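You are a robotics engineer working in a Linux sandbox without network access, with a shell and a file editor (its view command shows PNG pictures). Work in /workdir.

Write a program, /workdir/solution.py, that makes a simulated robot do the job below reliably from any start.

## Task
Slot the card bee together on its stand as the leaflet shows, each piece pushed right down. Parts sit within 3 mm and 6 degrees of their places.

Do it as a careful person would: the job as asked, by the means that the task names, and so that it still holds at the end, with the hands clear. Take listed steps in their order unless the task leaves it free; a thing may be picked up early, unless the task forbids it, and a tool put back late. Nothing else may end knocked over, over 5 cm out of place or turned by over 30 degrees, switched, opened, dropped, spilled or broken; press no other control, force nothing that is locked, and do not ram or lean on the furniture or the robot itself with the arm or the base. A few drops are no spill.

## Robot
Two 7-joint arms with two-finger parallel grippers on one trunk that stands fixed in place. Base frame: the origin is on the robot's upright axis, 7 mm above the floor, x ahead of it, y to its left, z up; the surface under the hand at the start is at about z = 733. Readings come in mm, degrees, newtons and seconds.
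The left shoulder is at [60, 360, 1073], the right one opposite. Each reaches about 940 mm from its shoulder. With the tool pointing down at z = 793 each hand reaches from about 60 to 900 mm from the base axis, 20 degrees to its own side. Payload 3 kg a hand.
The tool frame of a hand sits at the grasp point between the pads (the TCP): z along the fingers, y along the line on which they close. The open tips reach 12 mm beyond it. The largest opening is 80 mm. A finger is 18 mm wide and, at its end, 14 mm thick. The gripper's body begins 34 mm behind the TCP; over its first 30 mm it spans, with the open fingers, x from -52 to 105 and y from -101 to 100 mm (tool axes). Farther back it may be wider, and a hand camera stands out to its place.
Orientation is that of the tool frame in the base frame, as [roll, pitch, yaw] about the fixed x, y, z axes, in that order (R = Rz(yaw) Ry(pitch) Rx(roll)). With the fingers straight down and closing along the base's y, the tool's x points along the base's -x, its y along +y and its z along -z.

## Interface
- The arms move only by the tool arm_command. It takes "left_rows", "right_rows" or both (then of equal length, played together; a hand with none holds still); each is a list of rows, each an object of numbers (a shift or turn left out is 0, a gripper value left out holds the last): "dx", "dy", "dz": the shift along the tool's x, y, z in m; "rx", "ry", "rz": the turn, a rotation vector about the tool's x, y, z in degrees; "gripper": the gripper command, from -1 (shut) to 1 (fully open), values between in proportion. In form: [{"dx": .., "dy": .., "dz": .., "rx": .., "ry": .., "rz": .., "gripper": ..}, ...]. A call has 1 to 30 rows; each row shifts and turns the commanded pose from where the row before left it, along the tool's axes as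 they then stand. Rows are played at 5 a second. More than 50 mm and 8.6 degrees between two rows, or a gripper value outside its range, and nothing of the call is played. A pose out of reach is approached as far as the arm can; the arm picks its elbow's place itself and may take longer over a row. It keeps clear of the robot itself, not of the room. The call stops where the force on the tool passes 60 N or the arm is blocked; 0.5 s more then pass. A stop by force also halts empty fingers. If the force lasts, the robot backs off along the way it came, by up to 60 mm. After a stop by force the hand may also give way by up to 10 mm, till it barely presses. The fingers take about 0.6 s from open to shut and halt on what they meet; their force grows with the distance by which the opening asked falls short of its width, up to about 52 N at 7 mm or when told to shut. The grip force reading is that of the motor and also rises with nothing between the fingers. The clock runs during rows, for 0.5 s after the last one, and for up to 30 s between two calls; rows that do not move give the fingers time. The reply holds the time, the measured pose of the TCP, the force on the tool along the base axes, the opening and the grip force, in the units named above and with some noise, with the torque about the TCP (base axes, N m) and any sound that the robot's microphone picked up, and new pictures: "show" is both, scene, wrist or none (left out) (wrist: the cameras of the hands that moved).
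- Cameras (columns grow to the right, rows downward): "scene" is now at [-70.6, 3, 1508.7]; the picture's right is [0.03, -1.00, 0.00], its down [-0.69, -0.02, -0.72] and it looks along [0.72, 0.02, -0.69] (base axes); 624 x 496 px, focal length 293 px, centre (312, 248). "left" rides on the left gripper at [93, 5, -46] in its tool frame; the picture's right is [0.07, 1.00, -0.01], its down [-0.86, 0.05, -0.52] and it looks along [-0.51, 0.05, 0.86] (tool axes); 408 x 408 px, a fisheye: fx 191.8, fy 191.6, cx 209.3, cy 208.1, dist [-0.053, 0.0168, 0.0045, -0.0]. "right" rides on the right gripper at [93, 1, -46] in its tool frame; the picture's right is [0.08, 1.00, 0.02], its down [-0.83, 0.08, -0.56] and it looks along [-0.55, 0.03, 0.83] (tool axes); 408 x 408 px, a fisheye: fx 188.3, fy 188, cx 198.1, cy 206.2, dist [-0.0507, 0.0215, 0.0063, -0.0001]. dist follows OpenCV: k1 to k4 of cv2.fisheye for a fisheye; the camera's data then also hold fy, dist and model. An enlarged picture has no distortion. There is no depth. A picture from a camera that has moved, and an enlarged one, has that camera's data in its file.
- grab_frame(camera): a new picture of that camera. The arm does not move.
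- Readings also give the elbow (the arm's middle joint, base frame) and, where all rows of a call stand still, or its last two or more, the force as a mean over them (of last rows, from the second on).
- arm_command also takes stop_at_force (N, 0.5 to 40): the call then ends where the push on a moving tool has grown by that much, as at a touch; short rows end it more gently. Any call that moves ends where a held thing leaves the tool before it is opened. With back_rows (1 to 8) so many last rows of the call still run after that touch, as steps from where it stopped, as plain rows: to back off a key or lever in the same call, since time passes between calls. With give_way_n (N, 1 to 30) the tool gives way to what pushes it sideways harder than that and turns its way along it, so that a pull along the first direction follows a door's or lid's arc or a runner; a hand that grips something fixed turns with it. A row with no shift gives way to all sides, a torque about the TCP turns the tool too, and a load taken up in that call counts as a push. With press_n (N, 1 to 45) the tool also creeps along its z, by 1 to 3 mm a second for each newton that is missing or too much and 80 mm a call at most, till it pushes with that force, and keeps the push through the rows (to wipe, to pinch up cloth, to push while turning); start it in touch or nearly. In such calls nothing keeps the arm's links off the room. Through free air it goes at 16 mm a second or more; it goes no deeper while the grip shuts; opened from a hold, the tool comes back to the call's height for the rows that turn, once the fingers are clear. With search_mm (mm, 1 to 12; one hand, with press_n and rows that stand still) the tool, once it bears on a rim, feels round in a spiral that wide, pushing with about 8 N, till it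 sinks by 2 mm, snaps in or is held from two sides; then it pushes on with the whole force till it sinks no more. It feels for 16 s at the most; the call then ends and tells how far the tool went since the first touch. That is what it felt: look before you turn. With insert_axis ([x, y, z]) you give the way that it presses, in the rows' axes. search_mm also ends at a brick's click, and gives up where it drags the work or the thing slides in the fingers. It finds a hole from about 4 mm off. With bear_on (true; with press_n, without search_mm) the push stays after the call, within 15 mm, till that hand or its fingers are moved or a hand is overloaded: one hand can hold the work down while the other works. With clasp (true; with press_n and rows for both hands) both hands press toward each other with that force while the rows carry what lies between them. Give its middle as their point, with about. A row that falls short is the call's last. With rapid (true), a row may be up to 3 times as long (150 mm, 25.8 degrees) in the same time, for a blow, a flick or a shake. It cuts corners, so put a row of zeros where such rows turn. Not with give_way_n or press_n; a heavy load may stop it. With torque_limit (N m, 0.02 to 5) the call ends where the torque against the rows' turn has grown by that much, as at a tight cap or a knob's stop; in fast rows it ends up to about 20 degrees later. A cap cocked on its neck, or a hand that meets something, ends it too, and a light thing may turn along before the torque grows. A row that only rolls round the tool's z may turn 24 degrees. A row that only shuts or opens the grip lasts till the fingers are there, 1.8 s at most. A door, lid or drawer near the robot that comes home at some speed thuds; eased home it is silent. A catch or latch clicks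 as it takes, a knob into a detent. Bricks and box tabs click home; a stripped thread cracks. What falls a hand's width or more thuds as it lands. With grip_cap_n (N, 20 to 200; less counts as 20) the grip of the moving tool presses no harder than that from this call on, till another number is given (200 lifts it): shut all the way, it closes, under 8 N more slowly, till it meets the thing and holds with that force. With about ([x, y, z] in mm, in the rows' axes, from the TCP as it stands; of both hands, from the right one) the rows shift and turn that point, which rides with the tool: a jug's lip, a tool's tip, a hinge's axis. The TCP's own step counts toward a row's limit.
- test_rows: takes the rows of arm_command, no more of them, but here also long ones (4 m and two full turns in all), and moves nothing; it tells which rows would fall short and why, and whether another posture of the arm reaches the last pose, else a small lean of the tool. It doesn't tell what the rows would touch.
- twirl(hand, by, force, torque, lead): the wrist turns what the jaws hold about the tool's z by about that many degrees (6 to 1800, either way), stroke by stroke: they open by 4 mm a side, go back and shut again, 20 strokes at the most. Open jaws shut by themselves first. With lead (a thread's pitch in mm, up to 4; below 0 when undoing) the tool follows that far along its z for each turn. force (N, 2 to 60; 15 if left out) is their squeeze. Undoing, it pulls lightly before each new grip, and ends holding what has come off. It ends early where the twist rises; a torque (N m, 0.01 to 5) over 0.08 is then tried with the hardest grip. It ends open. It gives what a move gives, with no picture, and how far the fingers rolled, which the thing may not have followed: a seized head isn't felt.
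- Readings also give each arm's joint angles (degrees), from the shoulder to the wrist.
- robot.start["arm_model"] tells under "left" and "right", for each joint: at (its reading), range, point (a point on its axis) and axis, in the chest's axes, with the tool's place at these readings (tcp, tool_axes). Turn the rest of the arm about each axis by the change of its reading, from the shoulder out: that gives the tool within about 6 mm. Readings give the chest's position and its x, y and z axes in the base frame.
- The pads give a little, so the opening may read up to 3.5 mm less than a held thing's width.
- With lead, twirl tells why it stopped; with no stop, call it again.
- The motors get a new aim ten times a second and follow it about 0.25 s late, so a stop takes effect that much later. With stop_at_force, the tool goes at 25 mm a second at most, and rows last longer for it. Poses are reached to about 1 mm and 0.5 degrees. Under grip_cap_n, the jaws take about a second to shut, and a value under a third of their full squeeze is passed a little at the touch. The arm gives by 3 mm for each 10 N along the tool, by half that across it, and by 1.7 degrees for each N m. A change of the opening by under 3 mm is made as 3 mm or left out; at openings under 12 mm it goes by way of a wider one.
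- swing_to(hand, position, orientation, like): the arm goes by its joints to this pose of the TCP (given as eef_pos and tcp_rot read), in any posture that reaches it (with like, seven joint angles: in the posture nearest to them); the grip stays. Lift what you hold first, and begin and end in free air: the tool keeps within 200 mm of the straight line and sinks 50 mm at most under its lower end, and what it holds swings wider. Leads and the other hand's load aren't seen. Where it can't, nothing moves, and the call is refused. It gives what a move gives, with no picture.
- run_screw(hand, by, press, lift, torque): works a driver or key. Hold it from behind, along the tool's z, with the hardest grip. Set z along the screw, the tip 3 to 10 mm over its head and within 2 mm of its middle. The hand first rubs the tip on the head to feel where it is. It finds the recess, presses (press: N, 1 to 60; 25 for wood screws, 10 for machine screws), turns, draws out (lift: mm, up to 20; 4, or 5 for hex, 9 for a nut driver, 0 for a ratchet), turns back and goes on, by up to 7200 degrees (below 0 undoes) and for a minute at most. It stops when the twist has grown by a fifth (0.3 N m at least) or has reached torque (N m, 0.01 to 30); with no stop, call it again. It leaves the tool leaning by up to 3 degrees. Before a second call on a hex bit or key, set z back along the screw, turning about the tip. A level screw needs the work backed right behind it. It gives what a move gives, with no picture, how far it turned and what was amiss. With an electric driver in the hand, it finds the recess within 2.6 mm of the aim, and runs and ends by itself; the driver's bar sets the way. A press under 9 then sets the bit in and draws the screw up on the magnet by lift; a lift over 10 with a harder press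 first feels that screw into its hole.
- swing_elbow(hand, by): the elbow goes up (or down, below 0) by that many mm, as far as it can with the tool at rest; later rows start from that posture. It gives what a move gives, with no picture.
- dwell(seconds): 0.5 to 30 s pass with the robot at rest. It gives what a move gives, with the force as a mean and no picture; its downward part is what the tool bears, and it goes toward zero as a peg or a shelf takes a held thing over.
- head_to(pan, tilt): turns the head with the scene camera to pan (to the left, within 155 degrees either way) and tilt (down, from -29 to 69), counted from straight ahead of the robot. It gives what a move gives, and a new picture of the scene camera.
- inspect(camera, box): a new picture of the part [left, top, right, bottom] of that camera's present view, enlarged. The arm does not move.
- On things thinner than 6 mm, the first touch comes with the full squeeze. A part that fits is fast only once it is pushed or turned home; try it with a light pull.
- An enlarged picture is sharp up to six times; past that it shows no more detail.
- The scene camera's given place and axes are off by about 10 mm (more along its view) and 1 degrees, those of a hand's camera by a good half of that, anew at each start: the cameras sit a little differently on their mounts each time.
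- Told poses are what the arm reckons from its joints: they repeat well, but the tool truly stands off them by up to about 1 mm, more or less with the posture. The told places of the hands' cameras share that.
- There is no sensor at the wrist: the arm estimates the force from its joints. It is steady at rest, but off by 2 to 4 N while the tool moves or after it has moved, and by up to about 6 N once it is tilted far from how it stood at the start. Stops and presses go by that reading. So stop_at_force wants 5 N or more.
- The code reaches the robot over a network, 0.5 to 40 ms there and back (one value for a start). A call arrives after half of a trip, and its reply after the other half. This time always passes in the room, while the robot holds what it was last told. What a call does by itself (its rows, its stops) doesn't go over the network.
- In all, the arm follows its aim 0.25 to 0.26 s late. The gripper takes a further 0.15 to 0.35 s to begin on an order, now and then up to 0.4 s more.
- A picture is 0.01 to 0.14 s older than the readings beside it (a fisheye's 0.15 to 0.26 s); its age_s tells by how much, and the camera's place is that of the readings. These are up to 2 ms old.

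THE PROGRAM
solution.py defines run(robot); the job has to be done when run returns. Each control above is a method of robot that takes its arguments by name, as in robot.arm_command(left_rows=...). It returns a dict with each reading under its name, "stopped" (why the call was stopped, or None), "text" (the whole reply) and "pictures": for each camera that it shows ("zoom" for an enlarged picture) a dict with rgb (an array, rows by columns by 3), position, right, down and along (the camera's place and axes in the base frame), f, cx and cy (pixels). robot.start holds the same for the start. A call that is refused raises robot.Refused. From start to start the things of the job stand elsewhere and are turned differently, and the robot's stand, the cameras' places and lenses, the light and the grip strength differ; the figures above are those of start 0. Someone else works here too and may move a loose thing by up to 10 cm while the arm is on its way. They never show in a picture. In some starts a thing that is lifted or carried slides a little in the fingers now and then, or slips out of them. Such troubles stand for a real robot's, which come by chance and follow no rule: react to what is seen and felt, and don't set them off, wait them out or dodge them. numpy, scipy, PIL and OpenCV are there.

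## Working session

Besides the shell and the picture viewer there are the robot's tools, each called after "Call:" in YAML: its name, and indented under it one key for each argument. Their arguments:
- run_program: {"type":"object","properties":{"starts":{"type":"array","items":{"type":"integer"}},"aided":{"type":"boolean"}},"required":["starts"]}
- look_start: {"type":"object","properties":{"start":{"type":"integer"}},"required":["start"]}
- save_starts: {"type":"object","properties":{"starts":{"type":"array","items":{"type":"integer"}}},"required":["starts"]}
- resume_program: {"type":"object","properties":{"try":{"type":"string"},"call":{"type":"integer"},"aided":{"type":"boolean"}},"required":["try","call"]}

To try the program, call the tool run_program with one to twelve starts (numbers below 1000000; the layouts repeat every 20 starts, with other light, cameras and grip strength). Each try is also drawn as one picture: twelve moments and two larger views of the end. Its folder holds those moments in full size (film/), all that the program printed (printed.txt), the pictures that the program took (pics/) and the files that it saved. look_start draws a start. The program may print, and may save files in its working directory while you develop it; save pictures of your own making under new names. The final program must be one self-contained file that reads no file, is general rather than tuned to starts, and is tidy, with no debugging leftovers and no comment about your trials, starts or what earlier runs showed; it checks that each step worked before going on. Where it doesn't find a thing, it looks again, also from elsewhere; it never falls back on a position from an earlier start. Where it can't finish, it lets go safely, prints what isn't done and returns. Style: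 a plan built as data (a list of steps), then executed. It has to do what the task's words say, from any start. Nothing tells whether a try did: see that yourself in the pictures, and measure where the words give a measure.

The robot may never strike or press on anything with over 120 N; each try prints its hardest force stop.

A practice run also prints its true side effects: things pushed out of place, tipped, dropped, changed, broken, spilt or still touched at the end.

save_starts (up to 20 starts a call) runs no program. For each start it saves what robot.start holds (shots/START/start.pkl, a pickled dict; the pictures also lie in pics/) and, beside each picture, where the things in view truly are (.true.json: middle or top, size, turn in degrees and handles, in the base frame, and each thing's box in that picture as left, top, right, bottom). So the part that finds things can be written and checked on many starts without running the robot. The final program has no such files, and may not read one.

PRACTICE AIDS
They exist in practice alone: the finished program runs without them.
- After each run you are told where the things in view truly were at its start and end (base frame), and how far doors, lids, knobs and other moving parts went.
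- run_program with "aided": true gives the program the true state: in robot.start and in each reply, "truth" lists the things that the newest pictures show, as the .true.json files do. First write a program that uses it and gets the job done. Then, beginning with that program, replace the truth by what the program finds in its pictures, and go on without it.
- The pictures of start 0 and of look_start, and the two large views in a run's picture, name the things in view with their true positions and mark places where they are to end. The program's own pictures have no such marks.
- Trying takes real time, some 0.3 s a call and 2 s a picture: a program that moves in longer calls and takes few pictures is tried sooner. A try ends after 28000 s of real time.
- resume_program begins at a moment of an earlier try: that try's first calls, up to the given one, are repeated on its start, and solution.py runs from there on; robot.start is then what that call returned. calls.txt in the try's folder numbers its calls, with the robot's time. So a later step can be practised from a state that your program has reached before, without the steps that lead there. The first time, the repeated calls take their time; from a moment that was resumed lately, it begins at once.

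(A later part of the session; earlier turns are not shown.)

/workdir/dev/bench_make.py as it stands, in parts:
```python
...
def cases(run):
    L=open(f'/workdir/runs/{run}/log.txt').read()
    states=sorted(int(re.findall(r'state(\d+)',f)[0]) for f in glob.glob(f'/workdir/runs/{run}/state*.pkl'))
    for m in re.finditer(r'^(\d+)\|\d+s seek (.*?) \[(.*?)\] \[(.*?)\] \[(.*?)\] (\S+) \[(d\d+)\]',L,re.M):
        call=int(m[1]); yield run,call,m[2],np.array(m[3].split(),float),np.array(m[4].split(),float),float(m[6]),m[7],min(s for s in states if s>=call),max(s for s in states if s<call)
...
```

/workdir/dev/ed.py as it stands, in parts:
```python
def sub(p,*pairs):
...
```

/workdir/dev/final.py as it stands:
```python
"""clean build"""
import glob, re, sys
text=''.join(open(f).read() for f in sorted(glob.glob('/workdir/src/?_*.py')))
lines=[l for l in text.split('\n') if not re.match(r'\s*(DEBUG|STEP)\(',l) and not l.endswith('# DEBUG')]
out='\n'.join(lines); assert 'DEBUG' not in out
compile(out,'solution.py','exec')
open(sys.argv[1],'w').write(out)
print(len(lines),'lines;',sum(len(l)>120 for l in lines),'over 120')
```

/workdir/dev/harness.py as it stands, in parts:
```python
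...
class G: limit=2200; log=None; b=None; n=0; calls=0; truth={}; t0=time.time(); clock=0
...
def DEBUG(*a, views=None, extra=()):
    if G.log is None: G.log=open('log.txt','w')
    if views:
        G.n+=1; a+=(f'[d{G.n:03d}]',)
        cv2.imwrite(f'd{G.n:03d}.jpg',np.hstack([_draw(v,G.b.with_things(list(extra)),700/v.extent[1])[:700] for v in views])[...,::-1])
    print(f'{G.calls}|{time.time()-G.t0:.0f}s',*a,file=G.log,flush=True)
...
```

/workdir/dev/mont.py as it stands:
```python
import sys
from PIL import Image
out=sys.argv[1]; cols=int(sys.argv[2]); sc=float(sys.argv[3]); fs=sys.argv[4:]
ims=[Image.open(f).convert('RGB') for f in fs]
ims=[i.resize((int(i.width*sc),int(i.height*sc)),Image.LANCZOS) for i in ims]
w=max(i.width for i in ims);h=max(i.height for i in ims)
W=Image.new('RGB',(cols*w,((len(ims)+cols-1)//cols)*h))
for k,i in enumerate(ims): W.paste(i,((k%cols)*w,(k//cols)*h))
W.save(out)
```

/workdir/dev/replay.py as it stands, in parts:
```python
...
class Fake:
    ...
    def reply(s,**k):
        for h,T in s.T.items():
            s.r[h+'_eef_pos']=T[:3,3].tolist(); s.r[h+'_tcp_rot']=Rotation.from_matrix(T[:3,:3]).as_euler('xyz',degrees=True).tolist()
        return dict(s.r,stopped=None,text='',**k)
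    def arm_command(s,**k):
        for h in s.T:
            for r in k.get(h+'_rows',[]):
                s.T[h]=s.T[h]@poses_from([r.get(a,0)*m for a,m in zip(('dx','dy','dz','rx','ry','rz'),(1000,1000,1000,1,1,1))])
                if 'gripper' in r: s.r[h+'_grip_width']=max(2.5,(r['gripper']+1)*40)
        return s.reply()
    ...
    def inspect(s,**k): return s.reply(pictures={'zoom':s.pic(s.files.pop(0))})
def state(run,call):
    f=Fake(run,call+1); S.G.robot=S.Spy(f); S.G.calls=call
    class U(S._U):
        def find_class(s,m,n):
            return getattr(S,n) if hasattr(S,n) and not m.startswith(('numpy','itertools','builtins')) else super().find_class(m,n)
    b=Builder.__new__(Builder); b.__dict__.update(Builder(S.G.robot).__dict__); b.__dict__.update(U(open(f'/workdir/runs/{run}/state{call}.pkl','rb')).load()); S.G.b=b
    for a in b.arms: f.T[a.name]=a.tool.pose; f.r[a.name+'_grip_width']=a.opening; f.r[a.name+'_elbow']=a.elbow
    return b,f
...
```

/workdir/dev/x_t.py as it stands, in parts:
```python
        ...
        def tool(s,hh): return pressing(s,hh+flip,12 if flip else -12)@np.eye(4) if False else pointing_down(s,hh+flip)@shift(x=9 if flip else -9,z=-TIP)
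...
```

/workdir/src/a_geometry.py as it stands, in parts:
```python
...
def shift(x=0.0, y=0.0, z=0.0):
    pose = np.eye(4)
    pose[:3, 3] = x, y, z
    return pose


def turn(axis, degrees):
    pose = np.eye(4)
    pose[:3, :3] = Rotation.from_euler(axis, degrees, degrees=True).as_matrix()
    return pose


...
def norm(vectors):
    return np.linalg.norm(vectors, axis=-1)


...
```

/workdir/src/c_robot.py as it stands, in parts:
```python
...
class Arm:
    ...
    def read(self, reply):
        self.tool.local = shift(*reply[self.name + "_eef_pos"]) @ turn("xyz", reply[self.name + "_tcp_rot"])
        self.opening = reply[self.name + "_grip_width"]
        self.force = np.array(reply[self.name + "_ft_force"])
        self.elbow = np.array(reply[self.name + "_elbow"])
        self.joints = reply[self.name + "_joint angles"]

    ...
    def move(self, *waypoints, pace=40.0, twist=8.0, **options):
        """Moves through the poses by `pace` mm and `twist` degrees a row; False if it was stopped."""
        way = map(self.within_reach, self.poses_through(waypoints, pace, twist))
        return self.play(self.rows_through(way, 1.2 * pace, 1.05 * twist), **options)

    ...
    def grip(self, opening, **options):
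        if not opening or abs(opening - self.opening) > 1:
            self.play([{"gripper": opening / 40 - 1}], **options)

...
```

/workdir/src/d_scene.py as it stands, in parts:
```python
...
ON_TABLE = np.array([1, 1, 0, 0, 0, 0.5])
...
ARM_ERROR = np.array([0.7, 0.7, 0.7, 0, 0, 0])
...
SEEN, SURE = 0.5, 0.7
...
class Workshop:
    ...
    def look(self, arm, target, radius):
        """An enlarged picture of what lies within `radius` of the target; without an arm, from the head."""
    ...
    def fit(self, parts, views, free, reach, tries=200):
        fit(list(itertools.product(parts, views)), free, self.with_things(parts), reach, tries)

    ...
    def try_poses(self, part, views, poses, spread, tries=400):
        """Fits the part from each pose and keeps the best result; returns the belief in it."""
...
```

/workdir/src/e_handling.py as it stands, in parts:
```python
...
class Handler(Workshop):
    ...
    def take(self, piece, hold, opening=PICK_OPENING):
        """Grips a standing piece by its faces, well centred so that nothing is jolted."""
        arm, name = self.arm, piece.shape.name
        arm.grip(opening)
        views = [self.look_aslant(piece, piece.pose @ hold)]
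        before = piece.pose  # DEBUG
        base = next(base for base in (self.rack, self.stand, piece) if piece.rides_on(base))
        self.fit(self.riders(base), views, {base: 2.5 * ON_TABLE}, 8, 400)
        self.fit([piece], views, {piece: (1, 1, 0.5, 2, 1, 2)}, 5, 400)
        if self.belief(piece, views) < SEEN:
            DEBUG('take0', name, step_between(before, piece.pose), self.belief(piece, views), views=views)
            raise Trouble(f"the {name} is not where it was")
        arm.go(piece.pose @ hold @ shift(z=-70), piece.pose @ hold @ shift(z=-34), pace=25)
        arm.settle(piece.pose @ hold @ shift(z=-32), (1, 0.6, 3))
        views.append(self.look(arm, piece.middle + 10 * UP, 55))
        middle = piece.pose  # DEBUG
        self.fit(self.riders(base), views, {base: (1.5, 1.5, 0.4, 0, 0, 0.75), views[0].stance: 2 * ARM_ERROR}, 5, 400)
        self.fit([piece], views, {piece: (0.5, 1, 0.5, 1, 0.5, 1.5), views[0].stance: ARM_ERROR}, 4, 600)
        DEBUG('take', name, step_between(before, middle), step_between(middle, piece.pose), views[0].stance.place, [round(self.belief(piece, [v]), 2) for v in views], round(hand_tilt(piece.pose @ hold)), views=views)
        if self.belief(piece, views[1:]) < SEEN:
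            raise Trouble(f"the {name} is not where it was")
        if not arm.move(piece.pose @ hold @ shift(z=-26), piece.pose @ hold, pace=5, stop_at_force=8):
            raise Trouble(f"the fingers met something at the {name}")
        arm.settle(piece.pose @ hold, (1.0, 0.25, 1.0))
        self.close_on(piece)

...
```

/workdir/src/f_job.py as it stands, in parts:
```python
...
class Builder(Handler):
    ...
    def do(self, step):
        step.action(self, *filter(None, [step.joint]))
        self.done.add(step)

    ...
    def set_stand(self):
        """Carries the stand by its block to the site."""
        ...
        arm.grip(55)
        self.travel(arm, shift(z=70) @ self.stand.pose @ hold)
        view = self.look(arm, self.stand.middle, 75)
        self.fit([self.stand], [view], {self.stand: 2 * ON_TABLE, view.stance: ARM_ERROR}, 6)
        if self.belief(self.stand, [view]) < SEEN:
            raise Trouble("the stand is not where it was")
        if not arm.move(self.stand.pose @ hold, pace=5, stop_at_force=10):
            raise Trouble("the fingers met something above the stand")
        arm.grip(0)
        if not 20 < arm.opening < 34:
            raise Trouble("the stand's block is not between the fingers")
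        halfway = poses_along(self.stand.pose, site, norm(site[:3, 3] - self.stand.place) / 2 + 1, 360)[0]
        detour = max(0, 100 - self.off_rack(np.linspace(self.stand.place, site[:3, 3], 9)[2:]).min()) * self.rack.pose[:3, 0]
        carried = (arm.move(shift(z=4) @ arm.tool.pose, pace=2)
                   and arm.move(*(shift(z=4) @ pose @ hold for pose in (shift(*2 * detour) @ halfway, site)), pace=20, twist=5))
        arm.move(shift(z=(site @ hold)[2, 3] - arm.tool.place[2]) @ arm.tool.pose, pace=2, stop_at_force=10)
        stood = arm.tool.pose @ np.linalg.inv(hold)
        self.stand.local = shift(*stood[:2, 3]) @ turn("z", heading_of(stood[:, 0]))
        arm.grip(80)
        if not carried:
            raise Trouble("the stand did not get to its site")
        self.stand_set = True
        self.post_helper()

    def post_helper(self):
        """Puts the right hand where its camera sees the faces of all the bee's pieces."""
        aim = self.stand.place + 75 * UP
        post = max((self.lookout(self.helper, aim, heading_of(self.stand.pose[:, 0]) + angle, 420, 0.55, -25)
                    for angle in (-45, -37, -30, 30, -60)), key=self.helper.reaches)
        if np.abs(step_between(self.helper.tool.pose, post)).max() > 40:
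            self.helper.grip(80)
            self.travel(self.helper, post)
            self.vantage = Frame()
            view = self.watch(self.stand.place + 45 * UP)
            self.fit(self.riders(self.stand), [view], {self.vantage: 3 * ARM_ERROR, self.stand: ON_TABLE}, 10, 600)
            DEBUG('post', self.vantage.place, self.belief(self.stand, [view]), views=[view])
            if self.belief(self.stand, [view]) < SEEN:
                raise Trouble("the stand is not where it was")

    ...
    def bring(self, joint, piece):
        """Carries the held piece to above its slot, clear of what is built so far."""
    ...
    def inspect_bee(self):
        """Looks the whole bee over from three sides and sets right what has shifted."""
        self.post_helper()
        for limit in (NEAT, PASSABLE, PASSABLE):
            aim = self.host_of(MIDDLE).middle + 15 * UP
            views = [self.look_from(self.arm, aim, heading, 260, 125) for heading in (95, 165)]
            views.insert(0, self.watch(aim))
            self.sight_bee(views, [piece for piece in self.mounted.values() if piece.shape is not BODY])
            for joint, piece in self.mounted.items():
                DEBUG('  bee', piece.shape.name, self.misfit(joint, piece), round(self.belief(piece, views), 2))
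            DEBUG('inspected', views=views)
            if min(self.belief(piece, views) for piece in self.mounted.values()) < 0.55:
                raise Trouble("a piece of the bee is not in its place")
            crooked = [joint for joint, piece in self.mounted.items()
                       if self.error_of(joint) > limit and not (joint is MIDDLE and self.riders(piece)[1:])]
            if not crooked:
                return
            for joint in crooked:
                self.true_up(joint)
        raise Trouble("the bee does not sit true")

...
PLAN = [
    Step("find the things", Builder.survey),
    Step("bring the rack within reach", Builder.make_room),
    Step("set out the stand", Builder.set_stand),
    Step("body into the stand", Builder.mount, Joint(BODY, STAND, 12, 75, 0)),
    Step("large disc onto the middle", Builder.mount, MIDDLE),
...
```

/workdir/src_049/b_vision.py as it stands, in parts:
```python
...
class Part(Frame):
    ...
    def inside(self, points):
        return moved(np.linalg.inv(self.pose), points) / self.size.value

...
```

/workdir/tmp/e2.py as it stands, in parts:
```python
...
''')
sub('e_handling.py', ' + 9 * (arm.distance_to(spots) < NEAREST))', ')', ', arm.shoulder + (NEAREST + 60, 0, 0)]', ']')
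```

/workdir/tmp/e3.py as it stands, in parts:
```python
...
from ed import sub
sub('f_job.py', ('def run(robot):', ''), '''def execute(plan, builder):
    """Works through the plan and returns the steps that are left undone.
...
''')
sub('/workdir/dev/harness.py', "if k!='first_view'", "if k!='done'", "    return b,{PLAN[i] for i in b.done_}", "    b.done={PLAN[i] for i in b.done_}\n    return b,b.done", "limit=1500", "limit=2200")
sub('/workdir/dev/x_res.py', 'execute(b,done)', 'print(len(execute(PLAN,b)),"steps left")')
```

```bash
cd /workdir && P=runs/051_start716/pics; ls $P | grep zoom.png | sed -n 14,22p | tr '\n' ' '; python dev/mont.py tmp/m.jpg 5 0.42 $P/046_zoom.png $P/064_zoom.png $P/075_zoom.png $P/080_zoom.png $P/081_zoom.png $P/086_zoom.png $P/095_zoom.png $P/108_zoom.png $P/120_zoom.png $P/132_zoom.png $P/145_zoom.png $P/157_zoom.png $P/162_zoom.png $P/169_zoom.png $P/174_zoom.png 2>&1 | tail -1; awk -F'|' '$1>=44 && $1<=200' runs/051_start716/log.txt | grep -v "TROUBLE\|=====" | cut -c1-200
```

```text
041_zoom.png 046_zoom.png 064_zoom.png 075_zoom.png 080_zoom.png 081_zoom.png 086_zoom.png 089_zoom.png 095_zoom.png 44|247s   ! arm_command {'stop_at_force': 6} left joints allow a turn about the tool's z of: [290.0, -140.0] stopped in row 15 (left hand): the force on the tool changed by as much as was asked; the c
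44|247s felt -0.8798450478283257
44|250s survey [0.85, 0.89, 0.87, 0.82, 0.87, 0.84, 0.88, 0.85, 0.92, 0.84, 0.9] [d001]
62|278s post [-0.6  0.5 -0.2] 0.012187593571976747 [d002]
69|290s straighten right [20.7, -53.8, 52.2, 161.8, 44.2, 66.2, 66.3] [51.6, -37.7, 21.0, 164.8, 16.4, 52.2, 88.4]
76|299s straighten right [23.8, -2.1, -54.1, 131.0, -2.6, 50.4, -28.9] [-5.2, -1.4, -25.2, 131.3, -0.9, 49.9, -30.0]
142|398s   ! arm_command {} right joints allow a turn about the tool's z of: [140.0, -180.0] heard: thud [496.8, -621.8, 1000.1] [-1.8, 0.2, -1.7] 80.1
154|415s refind stand [219.8 -66.4 732.1] [0.78] [d003]
164|431s refind rack [653.  183.9 732.1] [0.86, 0.82, 0.82, 0.86, 0.84, 0.9, 0.84, 0.95, 0.94, 0.94] [d004]
177|450s straighten right [25.1, -38.9, -47.3, 159.0, -2.7, 47.7, -84.1] [-12.8, -27.8, -7.0, 157.7, 27.6, 53.1, -106.8]
179|451s post [ 1.5 -1.8  0.8] 0.93676186 [d005]
187|459s take body [ 0.4 -0.1 -0.5 -0.8 -0.6 -0.3] [-0.7  0.3  1.  -0.6  0.4  0.3] [0.1 0.7 1.1] [0.86, 0.95] 1 [d006]
191|462s askew [ 3.  95.1 13.7] [ 0.1 -0.7  0.4] -0.4911669765162698
195|466s drawn [0.7400000095367432, 0.3700000047683716] [d007]
195|467s route [[743.0, 214.0, 113.0], [811.0, 228.0, 113.0], [827.0, 159.0, 113.0], [619.0, -112.0, 135.0], [510.0, -168.0, 135.0]]
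199|477s sight [-1.  -0.3 -0.4  0.   0.  -0.1] [ 1.7 -0.1  1.1  0.2  3.7 -0.1] [-1.  -0.3 -0.4  0.   0.  -0.1] [-1.3  1.  -0.1] [0.92, 0.96, 0.92, 0.69] [d008]
```

View /workdir/runs/051_start716/film.png

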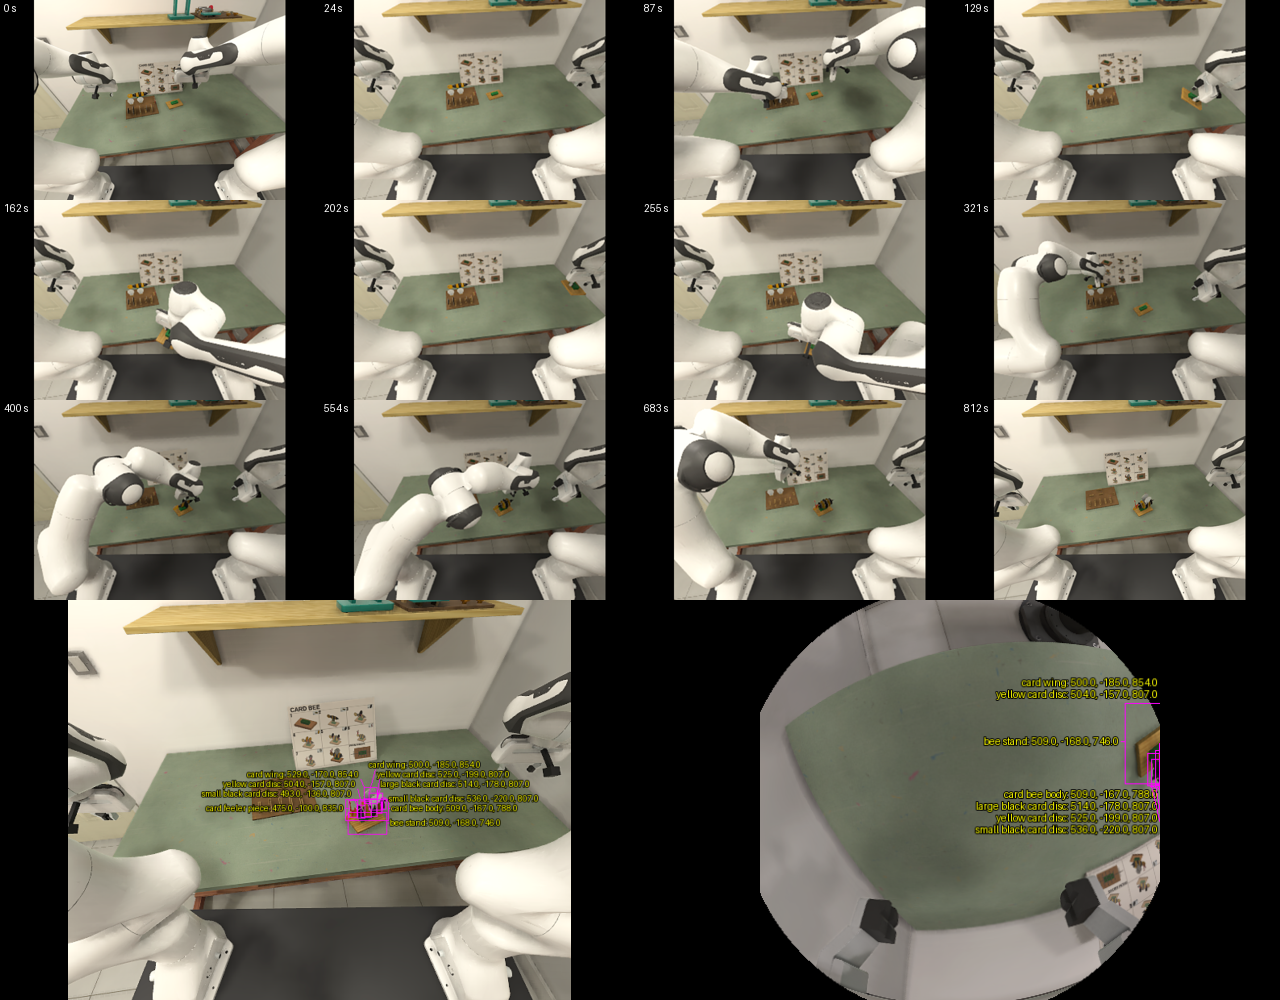

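```bash
cd /workdir && P=runs/051_start716; ls $P/film | tr '\n' ' '; python - <<'EOF'
import cv2,glob,numpy as np
P='runs/051_start716'
f=sorted(glob.glob(P+'/film/*'))
a=cv2.imread(f[3]); b=cv2.imread(f[5]); print(f[3],a.shape)
h,w=a.shape[:2]
crop=lambda im,x,y,r:cv2.resize(im[int(y*h)-r:int(y*h)+r,int(x*w)-r:int(x*w)+r],(400,400),interpolation=cv2.INTER_CUBIC)
ims=[crop(a,.82,.45,w//9),crop(b,.885,.4,w//9)]+[cv2.resize(cv2.imread(f'{P}/pics/{n}_zoom.png'),(400,400)) for n in ('064','075','086','089')]
cv2.imwrite('tmp/m.jpg',np.vstack([np.hstack(ims[:3]),np.hstack(ims[3:])]))
EOF
grep -n "^STAND" -A4 src/a_geometry.py
```

```text
00_0s.png 01_24s.png 02_87s.png 03_129s.png 04_162s.png 05_202s.png 06_255s.png 07_321s.png 08_400s.png 09_554s.png 10_683s.png 11_812s.png runs/051_start716/film/03_129s.png (400, 640, 3)
323:STAND = Shape("stand", Box((-70, 70), (-45, 45), (1.5, 12.7), WOOD, 4),
324-              Box((-32.2, 32.2), (-13.8, 13.8), (14.5, 32), GREEN, 2))
325-
326-# The table, reckoned from its front left corner; only the two edges that meet there are looked for.
327-SLAB = Shape("table", Box((0, 1000), (-2000, 0), (-400, 0), TABLE, 100))
```

View /workdir/tmp/m.jpg

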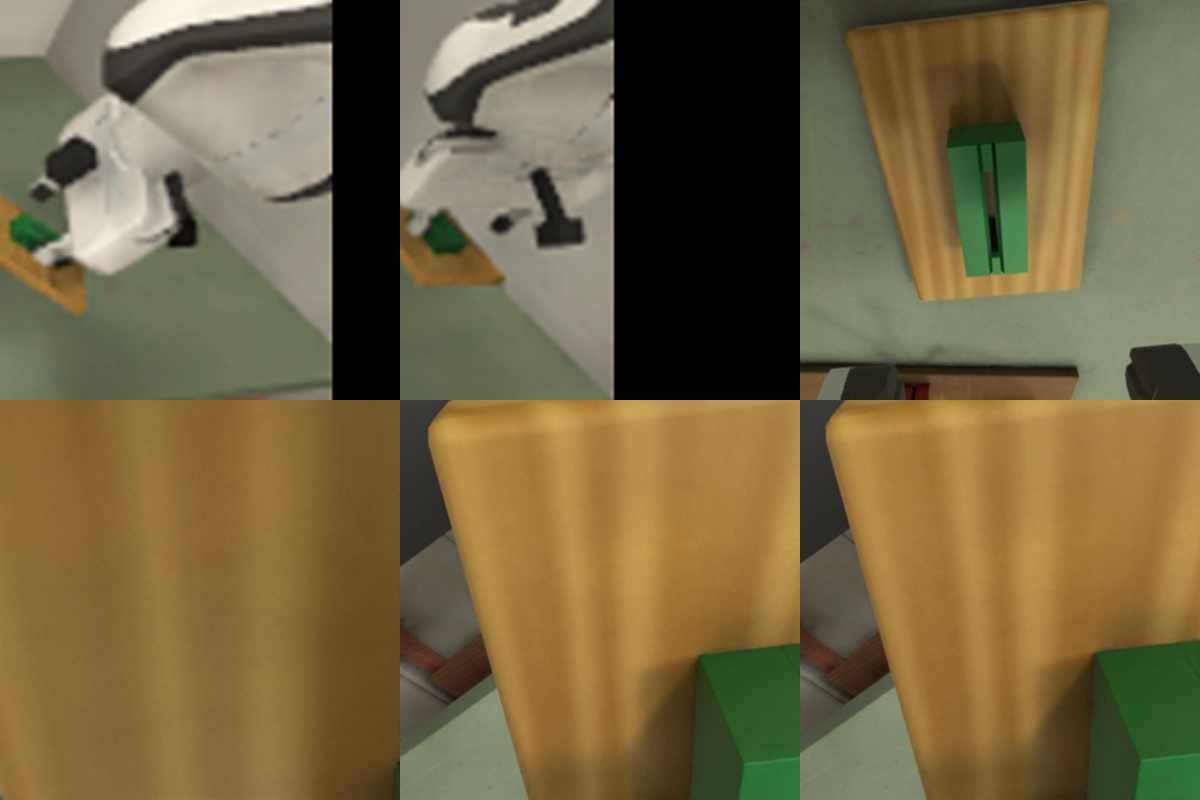

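```bash
cd /workdir && cat > solution.py <<'EOF'
import cv2, numpy as np
def run(robot):
    ims=[]
    def st(tag,r):
        T=robot.grab_frame(camera='right'); ims.append(T['pictures']['right']['rgb'][...,::-1])
        t=T['truth']; t=t['things'] if isinstance(t,dict) else t
        s=[x for x in t if 'stand' in x['name']]
        print(tag,r['right_eef_pos'],r['right_tcp_rot'],r['right_grip_width'],r['right_finger_force'],r['right_ft_force'],[(x['centre'],x['yaw'],x['tilt']) for x in s])
    st('held',robot.start)
    st('open',robot.arm_command(right_rows=[{'gripper':1}]))
    st('up',robot.arm_command(right_rows=[{'dz':-0.04}]))
    cv2.imwrite('m.jpg',np.hstack(ims))
EOF
```

```text
(no output)
```

Call:
resume_program:
  try: "051_start716"
  call: 58
  aided: true

```text
start 716: the program ran to its end; ended at 127 s after 5 calls; force stops 0; side effects: bee foot is still touched; picture: runs/052_start716/film.png
truly, at the start (base frame, mm): bee stand middle [676.0, -115.0, 746.0], turned -70.0 degrees; card bee body middle [744.0, 213.0, 782.0], turned -78.0 degrees; small black card disc middle [580.0, 285.0, 763.0], turned 97.0 degrees; yellow card disc middle [591.0, 186.0, 770.0], turned -78.0 degrees; large black card disc middle [575.0, 238.0, 773.0], turned 97.0 degrees; yellow card disc middle [604.0, 89.0, 770.0], turned 102.0 degrees; small black card disc middle [608.0, 132.0, 763.0], turned 95.0 degrees; card wing middle [671.0, 273.0, 779.0], turned -78.0 degrees; card wing middle [688.0, 191.0, 779.0], turned -78.0 degrees; card feeler piece middle [681.0, 61.0, 769.0], turned 110.0 degrees; bee parts rack middle [654.0, 184.0, 743.0], turned -78.0 degrees
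truly, at the end (base frame, mm): bee stand middle [486.0, -182.0, 787.0], turned -65.0 degrees; card bee body middle [744.0, 213.0, 782.0], turned -78.0 degrees; small black card disc middle [580.0, 285.0, 763.0], turned 97.0 degrees; yellow card disc middle [591.0, 186.0, 770.0], turned -78.0 degrees; large black card disc middle [575.0, 238.0, 773.0], turned 97.0 degrees; yellow card disc middle [604.0, 89.0, 770.0], turned 102.0 degrees; small black card disc middle [608.0, 132.0, 763.0], turned 95.0 degrees; card wing middle [671.0, 273.0, 779.0], turned -78.0 degrees; card wing middle [688.0, 191.0, 779.0], turned -78.0 degrees; card feeler piece middle [681.0, 61.0, 769.0], turned 110.0 degrees; bee parts rack middle [654.0, 184.0, 743.0], turned -78.0 degrees; bee leaflet middle [924.0, 4.0, 863.0], turned -82.0 degrees
held [510.1, -169.6, 763.0] [179.9, -0.3, -65.1] 26.6 30.2 [-0.3, -0.3, 0.7] [([510.0, -171.0, 747.0], -65.0, 0)]
open [510.1, -169.5, 762.8] [179.6, 0.0, -65.1] 80.1 0.1 [0.7, -0.1, 2.7] [([487.0, -182.0, 747.0], -65.0, 1)]
up [509.6, -169.4, 802.0] [179.9, -0.1, -65.0] 80.1 0.1 [-0.1, 1.8, -3.8] [([486.0, -182.0, 787.0], -65.0, 2)]
```

```bash
cd /workdir && cat > solution.py <<'EOF'
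import cv2, numpy as np
def run(robot):
    ims=[]
    def st(tag,r):
        T=robot.grab_frame(camera='right')
        t=T['truth']; t=t['things'] if isinstance(t,dict) else t
        s=[x for x in t if 'stand' in x['name']]
        print(tag,r['right_eef_pos'],r['right_grip_width'],r['right_finger_force'],r['right_ft_force'],[(x['centre'],x['yaw'],x['tilt']) for x in s])
    go=lambda *rows,**k: robot.arm_command(right_rows=list(rows),**k)
    zoom=lambda: ims.append(cv2.resize(robot.inspect(camera='right',box=[120,220,280,380])['pictures']['zoom']['rgb'][...,::-1],(600,600)))
    zoom()
    st('open40',go({'gripper':0}))
    zoom()
    st('reclose',go({'gripper':-1},grip_cap_n=20))
    st('open34',go({'gripper':-.15}))
    st('down',go(*[{'dz':0.001}]*12,stop_at_force=6))
    st('open',go({'gripper':0.5}))
    st('up',go(*[{'dz':-0.005}]*4))
    cv2.imwrite('m.jpg',np.hstack(ims))
EOF
```

```text
(no output)
```

Call:
resume_program:
  try: "051_start716"
  call: 58
  aided: true

```text
start 716: the program ran to its end; ended at 134 s after 14 calls; force stops 0; side effects: none; picture: runs/053_start716/film.png
truly, at the start (base frame, mm): bee stand middle [676.0, -115.0, 746.0], turned -70.0 degrees; card bee body middle [744.0, 213.0, 782.0], turned -78.0 degrees; small black card disc middle [580.0, 285.0, 763.0], turned 97.0 degrees; yellow card disc middle [591.0, 186.0, 770.0], turned -78.0 degrees; large black card disc middle [575.0, 238.0, 773.0], turned 97.0 degrees; yellow card disc middle [604.0, 89.0, 770.0], turned 102.0 degrees; small black card disc middle [608.0, 132.0, 763.0], turned 95.0 degrees; card wing middle [671.0, 273.0, 779.0], turned -78.0 degrees; card wing middle [688.0, 191.0, 779.0], turned -78.0 degrees; card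 feeler piece middle [681.0, 61.0, 769.0], turned 110.0 degrees; bee parts rack middle [654.0, 184.0, 743.0], turned -78.0 degrees
truly, at the end (base frame, mm): bee stand middle [506.0, -173.0, 746.0], turned -65.0 degrees; card bee body middle [744.0, 213.0, 782.0], turned -78.0 degrees; small black card disc middle [580.0, 285.0, 763.0], turned 97.0 degrees; yellow card disc middle [591.0, 186.0, 770.0], turned -78.0 degrees; large black card disc middle [575.0, 238.0, 773.0], turned 97.0 degrees; yellow card disc middle [604.0, 89.0, 770.0], turned 102.0 degrees; small black card disc middle [608.0, 132.0, 763.0], turned 95.0 degrees; card wing middle [671.0, 273.0, 779.0], turned -78.0 degrees; card wing middle [688.0, 191.0, 779.0], turned -78.0 degrees; card feeler piece middle [681.0, 61.0, 769.0], turned 110.0 degrees; bee parts rack middle [654.0, 184.0, 743.0], turned -78.0 degrees; bee leaflet middle [924.0, 4.0, 863.0], turned -82.0 degrees
open40 [510.0, -169.6, 763.2] 39.9 0.7 [0.8, -0.9, 1.4] [([505.0, -173.0, 748.0], -65.0, 1)]
reclose [509.8, -169.3, 763.0] 26.9 17.7 [0.3, -0.9, 1.8] [([510.0, -170.0, 747.0], -65.0, 1)]
open34 [509.5, -169.5, 763.2] 33.9 0.2 [0.7, -0.6, 1.4] [([507.0, -172.0, 748.0], -65.0, 1)]
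down [509.8, -169.9, 757.2] 33.9 0.1 [0.4, 0.5, 0.1] [([508.0, -172.0, 746.0], -65.0, 0)]
open [509.9, -169.8, 757.2] 59.8 0.1 [0.8, -0.1, 0.3] [([506.0, -173.0, 746.0], -65.0, 0)]
up [509.6, -169.9, 776.4] 59.8 0.2 [0.3, 0.4, -4.0] [([506.0, -173.0, 746.0], -65.0, 0)]
```

View /workdir/runs/053_start716/m.jpg

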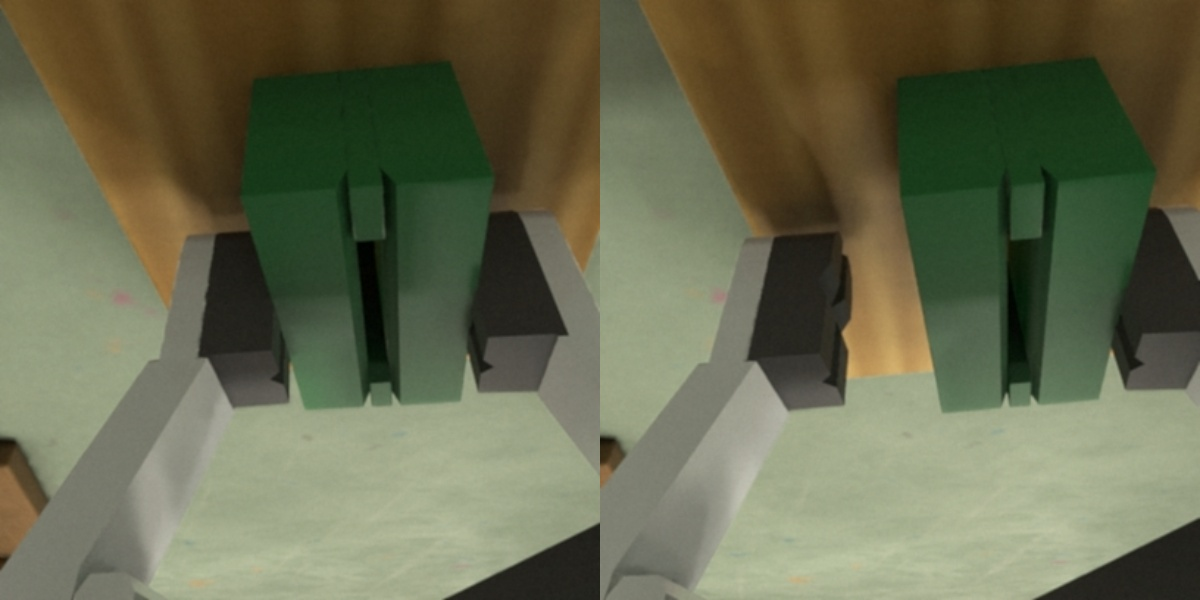

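```bash
cd /workdir && export OMP_NUM_THREADS=1 && cat > tmp/e4.py <<'EOF'
import sys; sys.path.insert(0,'dev')
from ed import sub
sub('f_job.py', '''        arm.grip(0)
        if not 20''', '''        arm.grip(0, grip_cap_n=25)
        if not 20''', '''        arm.grip(80)
        if not carried:''', '''        self.let_go_of_stand()
        if not carried:''', '''    def post_helper(self):''', '''    def let_go_of_stand(self):
        """Opens the fingers and wipes them down the block, till it is seen not to cling to a pad."""
        arm, pose = self.helper, self.helper.tool.pose
        for depth in (3.5, 8, 8):
            arm.grip(36)
            arm.move(shift(z=-depth) @ pose, pace=0.8, stop_at_force=6)
            arm.grip(80)
            view = self.look(arm, self.stand.middle, 75)
            belief = self.try_poses(self.stand, [view], [self.stand.pose], 2 * ON_TABLE)
            DEBUG('let go', belief, self.stand.inside(arm.tool.place), views=[view])
            if belief > SEEN:
                return

    def post_helper(self):''', '''            for joint, piece in self.mounted.items():
                DEBUG(''', '''            for joint, piece in self.mounted.items():  # DEBUG
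                DEBUG(''')
EOF
python tmp/e4.py; python dev/final.py tmp/clean.py; grep -h -A12 "take0\|wing is not where" runs/051_start716/log.txt runs/049_start619/log.txt | grep "take\|TROUBLE\|seek\|refind rack" | cut -c1-170; grep -h -B1 "wing is not where" runs/051_start716/log.txt runs/049_start619/log.txt | cut -c1-170
```

```text
2363 lines; 17 over 120
460|838s TROUBLE the wing is not where it was
489|871s refind rack [652.5 186.7 732.4] [0.88, 0.86, 0.86] [d044]
500|880s take wing [-0.7  0.4 -0.  -1.1  0.6 -0.7] [0.1 1.4 0.4 0.1 0.1 0.1] [ 1.4 -0.   0.1] [0.69, 0.71] 2 [d046]
426|857s TROUBLE the wing is not where it was
457|889s refind rack [692.2 224.3 740.2] [0.85, 0.88] [d049]
468|899s take wing [-0.5  0.6  0.1  1.4  0.5  0.3] [-0.1  0.6  0.3  0.1  0.   0.2] [0.5 0.1 0.3] [0.93, 0.81] 0 [d051]
460|838s take wing [-2.5 -0.3  0.  -0.9  0.5 -0.2] [-0.3  1.7  1.1  0.8 -0.1  0.2] [ 1.9  0.  -0.3] [0.67, 0.48] 2 [d042]
460|838s TROUBLE the wing is not where it was
--
426|857s take wing [ 0.6 -0.7 -0.2 -0.1  0.6 -1.7] [ 0.4  1.9 -0.2  0.3  0.2 -1.2] [ 1.4 -0.3  0.3] [0.7, 0.38] 3 [d047]
426|857s TROUBLE the wing is not where it was
```

```bash
cd /workdir && python dev/mont.py tmp/m.jpg 2 0.5 runs/051_start716/d042.jpg runs/051_start716/d046.jpg runs/049_start619/d047.jpg runs/049_start619/d051.jpg; cat runs/05[1]_*/log.txt runs/049_*/log.txt | grep "take wing" | sed 's/.*\] \(\[[0-9., ]*\]\) [0-9]* \[d.*/\1/' | tr '\n' ' '
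```

```text
[0.83, 0.91] [0.83, 0.91] [0.74, 0.64] [0.66, 0.81] [0.72, 0.87] [0.76, 0.87] [0.9, 0.88] [0.89, 0.82] [0.9, 0.86] [0.93, 0.9] [0.77, 0.92] [0.87, 0.76] [0.85, 0.92] [0.83, 0.85] [0.8, 0.91] [0.9, 0.89] [0.83, 0.88] [0.67, 0.48] [0.69, 0.71] [0.67, 0.69] [0.86, 0.86] [0.82, 0.81] [0.86, 0.86] [0.84, 0.87] [0.89, 0.91] [0.87, 0.88] [0.79, 0.9] [0.76, 0.9] [0.67, 0.93] [0.74, 0.92] [0.63, 0.74] [0.63, 0.75] [0.76, 0.91] [0.75, 0.83] [0.85, 0.89] [0.82, 0.83] [0.82, 0.8] [0.85, 0.8] [0.87, 0.89] [0.93, 0.85] [0.78, 0.85] [0.7, 0.38] [0.93, 0.81] 
```

View /workdir/tmp/m.jpg

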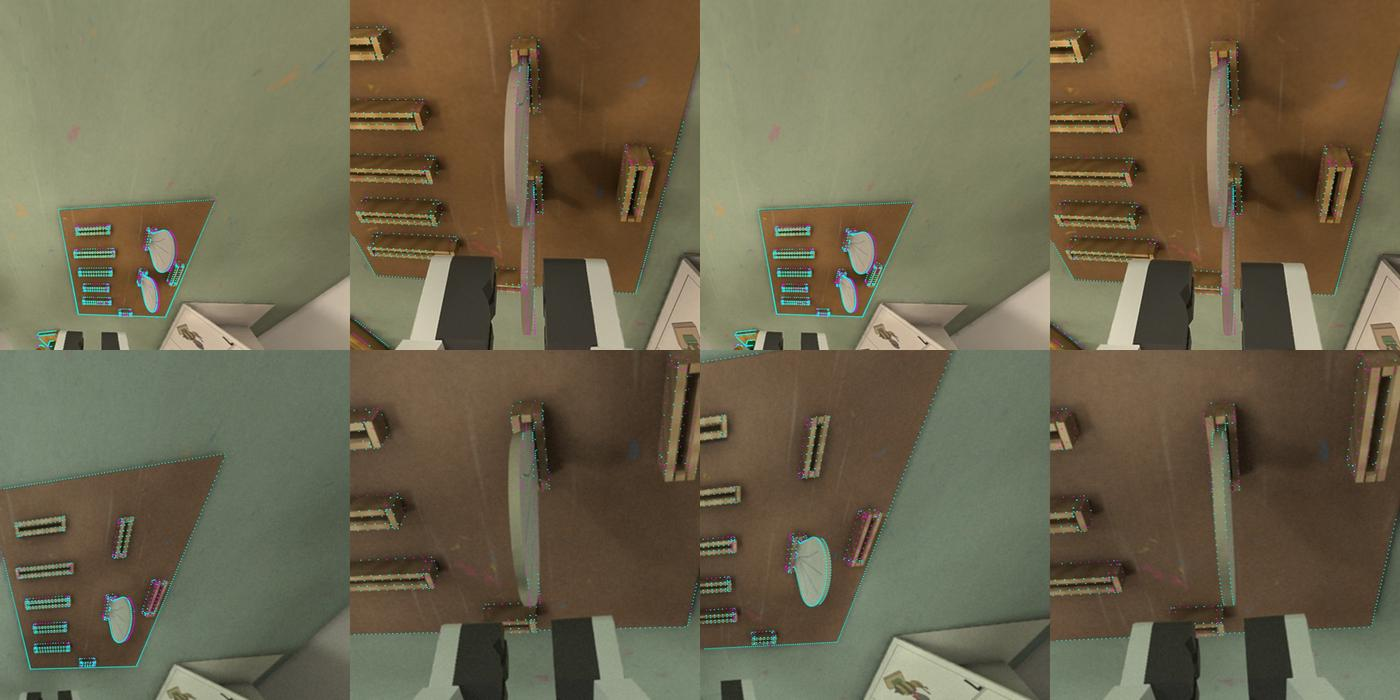

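```bash
cd /workdir && export OMP_NUM_THREADS=1 && cat > tmp/e5.py <<'EOF'
import sys; sys.path.insert(0,'dev')
from ed import sub
sub('e_handling.py', '''        self.fit([piece], views, {piece: (0.5, 1, 0.5, 1, 0.5, 1.5), views[0].stance: ARM_ERROR}, 4, 600)
''', '''        foot = piece.shape.low[2]
        leanings = [piece.pose @ shift(z=foot) @ turn("x", lean) @ shift(z=-foot) for lean in (0, -2, 2, -4, 4)]
        self.try_poses(piece, views, leanings, (0.8, 1.6, 0.8, 1.6, 0.8, 2.5))
        self.fit([piece], views, {piece: (0.5, 1, 0.5, 1, 0.5, 1.5), views[0].stance: ARM_ERROR}, 2, 1)
''')
EOF
cat > dev/t_take.py <<'EOF'
import sys; sys.path.insert(0,'/workdir/dev')
from replay import *
import io,re
class Stop(BaseException): pass
def stop(*a): raise Stop
for spec in sys.argv[1:]:
    run,_,want=spec.partition(':')
    L=open(f'/workdir/runs/{run}/log.txt').read().split('\n')
    for i,l in enumerate(L[:-2]):
        m=re.match(r'(\d+)\|\d+s ===== (.*?) $',l)
        nxt=[x for x in L[i+1:i+4] if ' take ' in x]
        if m and want in m[2] and nxt and [s for s in PLAN if s.title==m[2]][0].joint:
            b,f=state(run,int(m[1])); S.G.log=io.StringIO(); b.close_on=stop; b.done=set()
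            f.swing_to=lambda **k:f.reply()
            try: b.do([s for s in PLAN if s.title==m[2]][0])
            except (Stop,Trouble): pass
            new=[x for x in S.G.log.getvalue().split('\n') if ' take' in x][0]
            g=lambda x:re.sub(r'\s+',' ',' '.join(re.findall(r'\[[^\]]*\]',x)[1::2]))
            print(run[-3:],m[2][:12].ljust(12),g(nxt[0]).ljust(48),'|',g(new))
EOF
python tmp/e5.py && sh dev/mk.sh && python dev/t_take.py 051_start716 049_start619:wing 049_start608:wing 049_start602:wing 051_start703
```

```text
716 body into th [-0.7 0.3 1. -0.6 0.4 0.3] [0.86, 0.95]          | [-0.6 0.3 1.2 -0.6 0.4 0.3] [0.86, 0.95]
716 large disc o [ 0.2 -0.4 -0.8 0.2 0. 0.3] [0.97, 0.93]         | [ 0.2 -0.4 -0.8 0.2 0.2 0.3] [0.97, 0.93]
716 front yellow [-0.4 0.1 -0.1 0.2 0. -0. ] [0.89, 0.84]         | [-0.5 0.1 -0. 0.2 0.1 -0. ] [0.89, 0.83]
716 rear yellow  [-0.4 -0.7 0. -0.6 -0.2 -0.4] [0.9, 0.85]        | [-0.3 -0.7 0.1 -0.6 -0.3 -0.4] [0.9, 0.85]
716 front small  [-0.9 -0.1 0.1 -0.6 -0.1 -0.1] [0.97, 0.91]      | [-1. -0.1 0.3 -0.6 -0.1 -0.1] [0.97, 0.91]
716 rear small d [-0.3 -0.1 0.2 -0.5 -0. 0. ] [0.94, 0.94]        | [-0.3 -0.1 0.4 -0.6 -0.2 0. ] [0.94, 0.94]
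716 feelers onto [ 0.6 0.7 -0.6 -0.2 -0.1 0. ] [0.7, 0.83]        | [ 0.6 0.7 -0.4 -0.3 -0.1 -0. ] [0.7, 0.85]
716 far wing     [-0.3 1.7 1.1 0.8 -0.1 0.2] [0.67, 0.48]         | [-0.6 0.9 2. 2.7 -0.4 2.5] [0.64, 0.83]
716 far wing     [0.1 1.4 0.4 0.1 0.1 0.1] [0.69, 0.71]           | [-0.1 1.2 1.1 2.3 -0.2 2.4] [0.64, 0.84]
716 near wing    [ 0.3 1.7 -0.4 0.5 0.1 -0.8] [0.67, 0.69]        | [ 0. 1.3 0.5 2.3 -0.1 2.2] [0.63, 0.87]
619 far wing     [ 0.1 1.4 -0.2 0.1 0. 0.2] [0.93, 0.85]          | [ 0.3 1.4 -0.3 0.1 0.1 0.2] [0.93, 0.85]
619 near wing    [ 0.4 1.9 -0.2 0.3 0.2 -1.2] [0.7, 0.38]         | [ 0.3 1.6 0.3 2.7 -0.1 2. ] [0.62, 0.81]
619 near wing    [-0.1 0.6 0.3 0.1 0. 0.2] [0.93, 0.81]           | [-0.1 0.6 0.3 0.1 0. 0.2] [0.93, 0.81]
608 far wing     [0.2 1. 0.7 2.3 0. 2.2] [0.63, 0.74]             | [0.1 1.1 1.1 2.4 0. 2.3] [0.64, 0.77]
608 near wing    [-0.1 1.2 0.4 2.6 0. 1.2] [0.63, 0.75]           | [-0.3 1.3 1. 2.7 -0. 1.4] [0.64, 0.75]
602 far wing     [-0.2 0.3 0.1 0. 0.1 0.1] [0.89, 0.91]           | [-0.2 0.3 0.2 0. 0.2 0.1] [0.89, 0.91]
602 near wing    [ 0.2 -0.1 0.2 0.1 0.2 0.1] [0.87, 0.88]         | [ 0.1 -0.1 0.3 0.1 0.2 0.1] [0.87, 0.87]
703 body into th [ 0.1 -0.2 0.2 -0.2 0.4 0.3] [0.84, 0.97]        | [ 0.2 -0.2 0.3 -0.2 0.5 0.3] [0.84, 0.98]
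703 large disc o [ 0.3 -0.1 0.2 -0.3 -0. 0. ] [0.98, 0.96]        | [ 0.2 -0. 0.3 -0.2 -0.1 0. ] [0.97, 0.96]
703 front yellow [-0.4 0.1 -0.3 -0.2 0. 0.3] [0.9, 0.93]          | [-0.3 0.1 -0.2 -0.2 0. 0.3] [0.9, 0.94]
703 rear yellow  [ 0.2 0.2 -0.1 -0.1 0.1 -0.1] [0.81, 0.95]       | [ 0.1 0.2 0.2 -0.1 0.2 -0.1] [0.82, 0.95]
703 front small  [ 0.9 0.1 -0.2 -0. -0.1 -0.1] [0.96, 0.9]        | [ 0.8 0.1 -0. -0. -0.1 -0.1] [0.96, 0.9]
703 rear small d [ 0.4 0.5 0.6 -0.1 -0. 0.4] [0.9, 0.94]          | [ 0.4 0.5 0.8 -0.1 -0. 0.4] [0.91, 0.94]
703 feelers onto [ 0.3 -0.6 -0.2 -0.5 -0.1 0.4] [0.77, 0.96]      | [ 0.1 -0.7 0.2 -0.5 -0.1 0.4] [0.78, 0.96]
703 far wing     [0.5 1.2 0.2 0.1 0. 0.5] [0.74, 0.64]            | [0.7 1.2 0.3 0.2 0. 0.5] [0.74, 0.67]
703 near wing    [0. 0.9 0.4 2.2 0.1 1.2] [0.66, 0.81]            | [-0.2 1. 1.1 2.2 0.1 1.4] [0.67, 0.82]
```

```bash
cd /workdir && for d in runs/0[2-5]*_start*; do [ -f $d/printed.txt ] && grep -H -E "not where|block is not|met something|not under|does not slide|not found again|not alone|did not get to its site" $d/printed.txt; done | sed 's/runs\///; s/\/printed.txt//' | uniq -c | cut -c1-130 | head -50
```

```text
      2 021_start101:check the whole bee: the fingers met something at the large black disc
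      1 021_start110:set out the stand: the stand's block is not between the fingers
      2 030_start215:rear small disc: the small black disc is not where it was
      1 032_start304:set out the stand: the stand's block is not between the fingers
      2 032_start305:far wing: the wing is not where it was
      3 033_start408:far wing: the wing is not where it should be
      1 033_start408:far wing: the stand is not where it was
      2 033_start414:front yellow disc: the yellow disc is not where it was
      1 033_start415:feelers onto the head: the body is not where it should be
      1 033_start415:feelers onto the head: the stand was not found again
      8 033_start415:front small disc: the stand is not where it was
      2 033_start417:check the whole bee: the stand is not where it was
      1 037_start415:feelers onto the head: the stand is not where it was
      7 037_start415:feelers onto the head: the stand was not found again
      1 044_start415:feelers onto the head: the body is not where it should be
      1 044_start415:feelers onto the head: the stand was not found again
      1 047_start502:check what the wings will cover: the fingers met something at the body
      1 047_start515:rear yellow disc: the yellow disc is not where it was
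      1 047_start517:near wing: the wing is not where it was
      1 047_start519:feelers onto the head: the body is not where it should be
      3 047_start519:feelers onto the head: the stand was not found again
      1 047_start519:far wing: the wing is not where it was
      7 047_start519:far wing: the rack was not found again
      1 049_start619:near wing: the wing is not where it was
      1 051_start700:set out the stand: the stand's block is not between the fingers
      1 051_start712:set out the stand: the stand's block is not between the fingers
      1 051_start716:set out the stand: the stand is not where it was
      7 051_start716:set out the stand: the stand was not found again
      1 051_start716:far wing: the wing is not where it was
```

```bash
cd /workdir && export OMP_NUM_THREADS=1 && cat > tmp/e6.py <<'EOF'
import sys; sys.path.insert(0,'dev')
from ed import sub
sub('f_job.py', '''                self.post_helper()
            self.bring(joint, piece)''', '''                self.post_helper()
            if not self.mounted and norm(self.stand.place - self.site[:3, 3]) > 30:
                self.set_stand()
            self.bring(joint, piece)''')
EOF
python tmp/e6.py; sed -i 's/^HAZARD=.*/HAZARD=1\/260/' dev/x_inject.py; sh dev/mk.sh dev/x_inject.py; cp -r src src_054
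```

```text
(no output)
```

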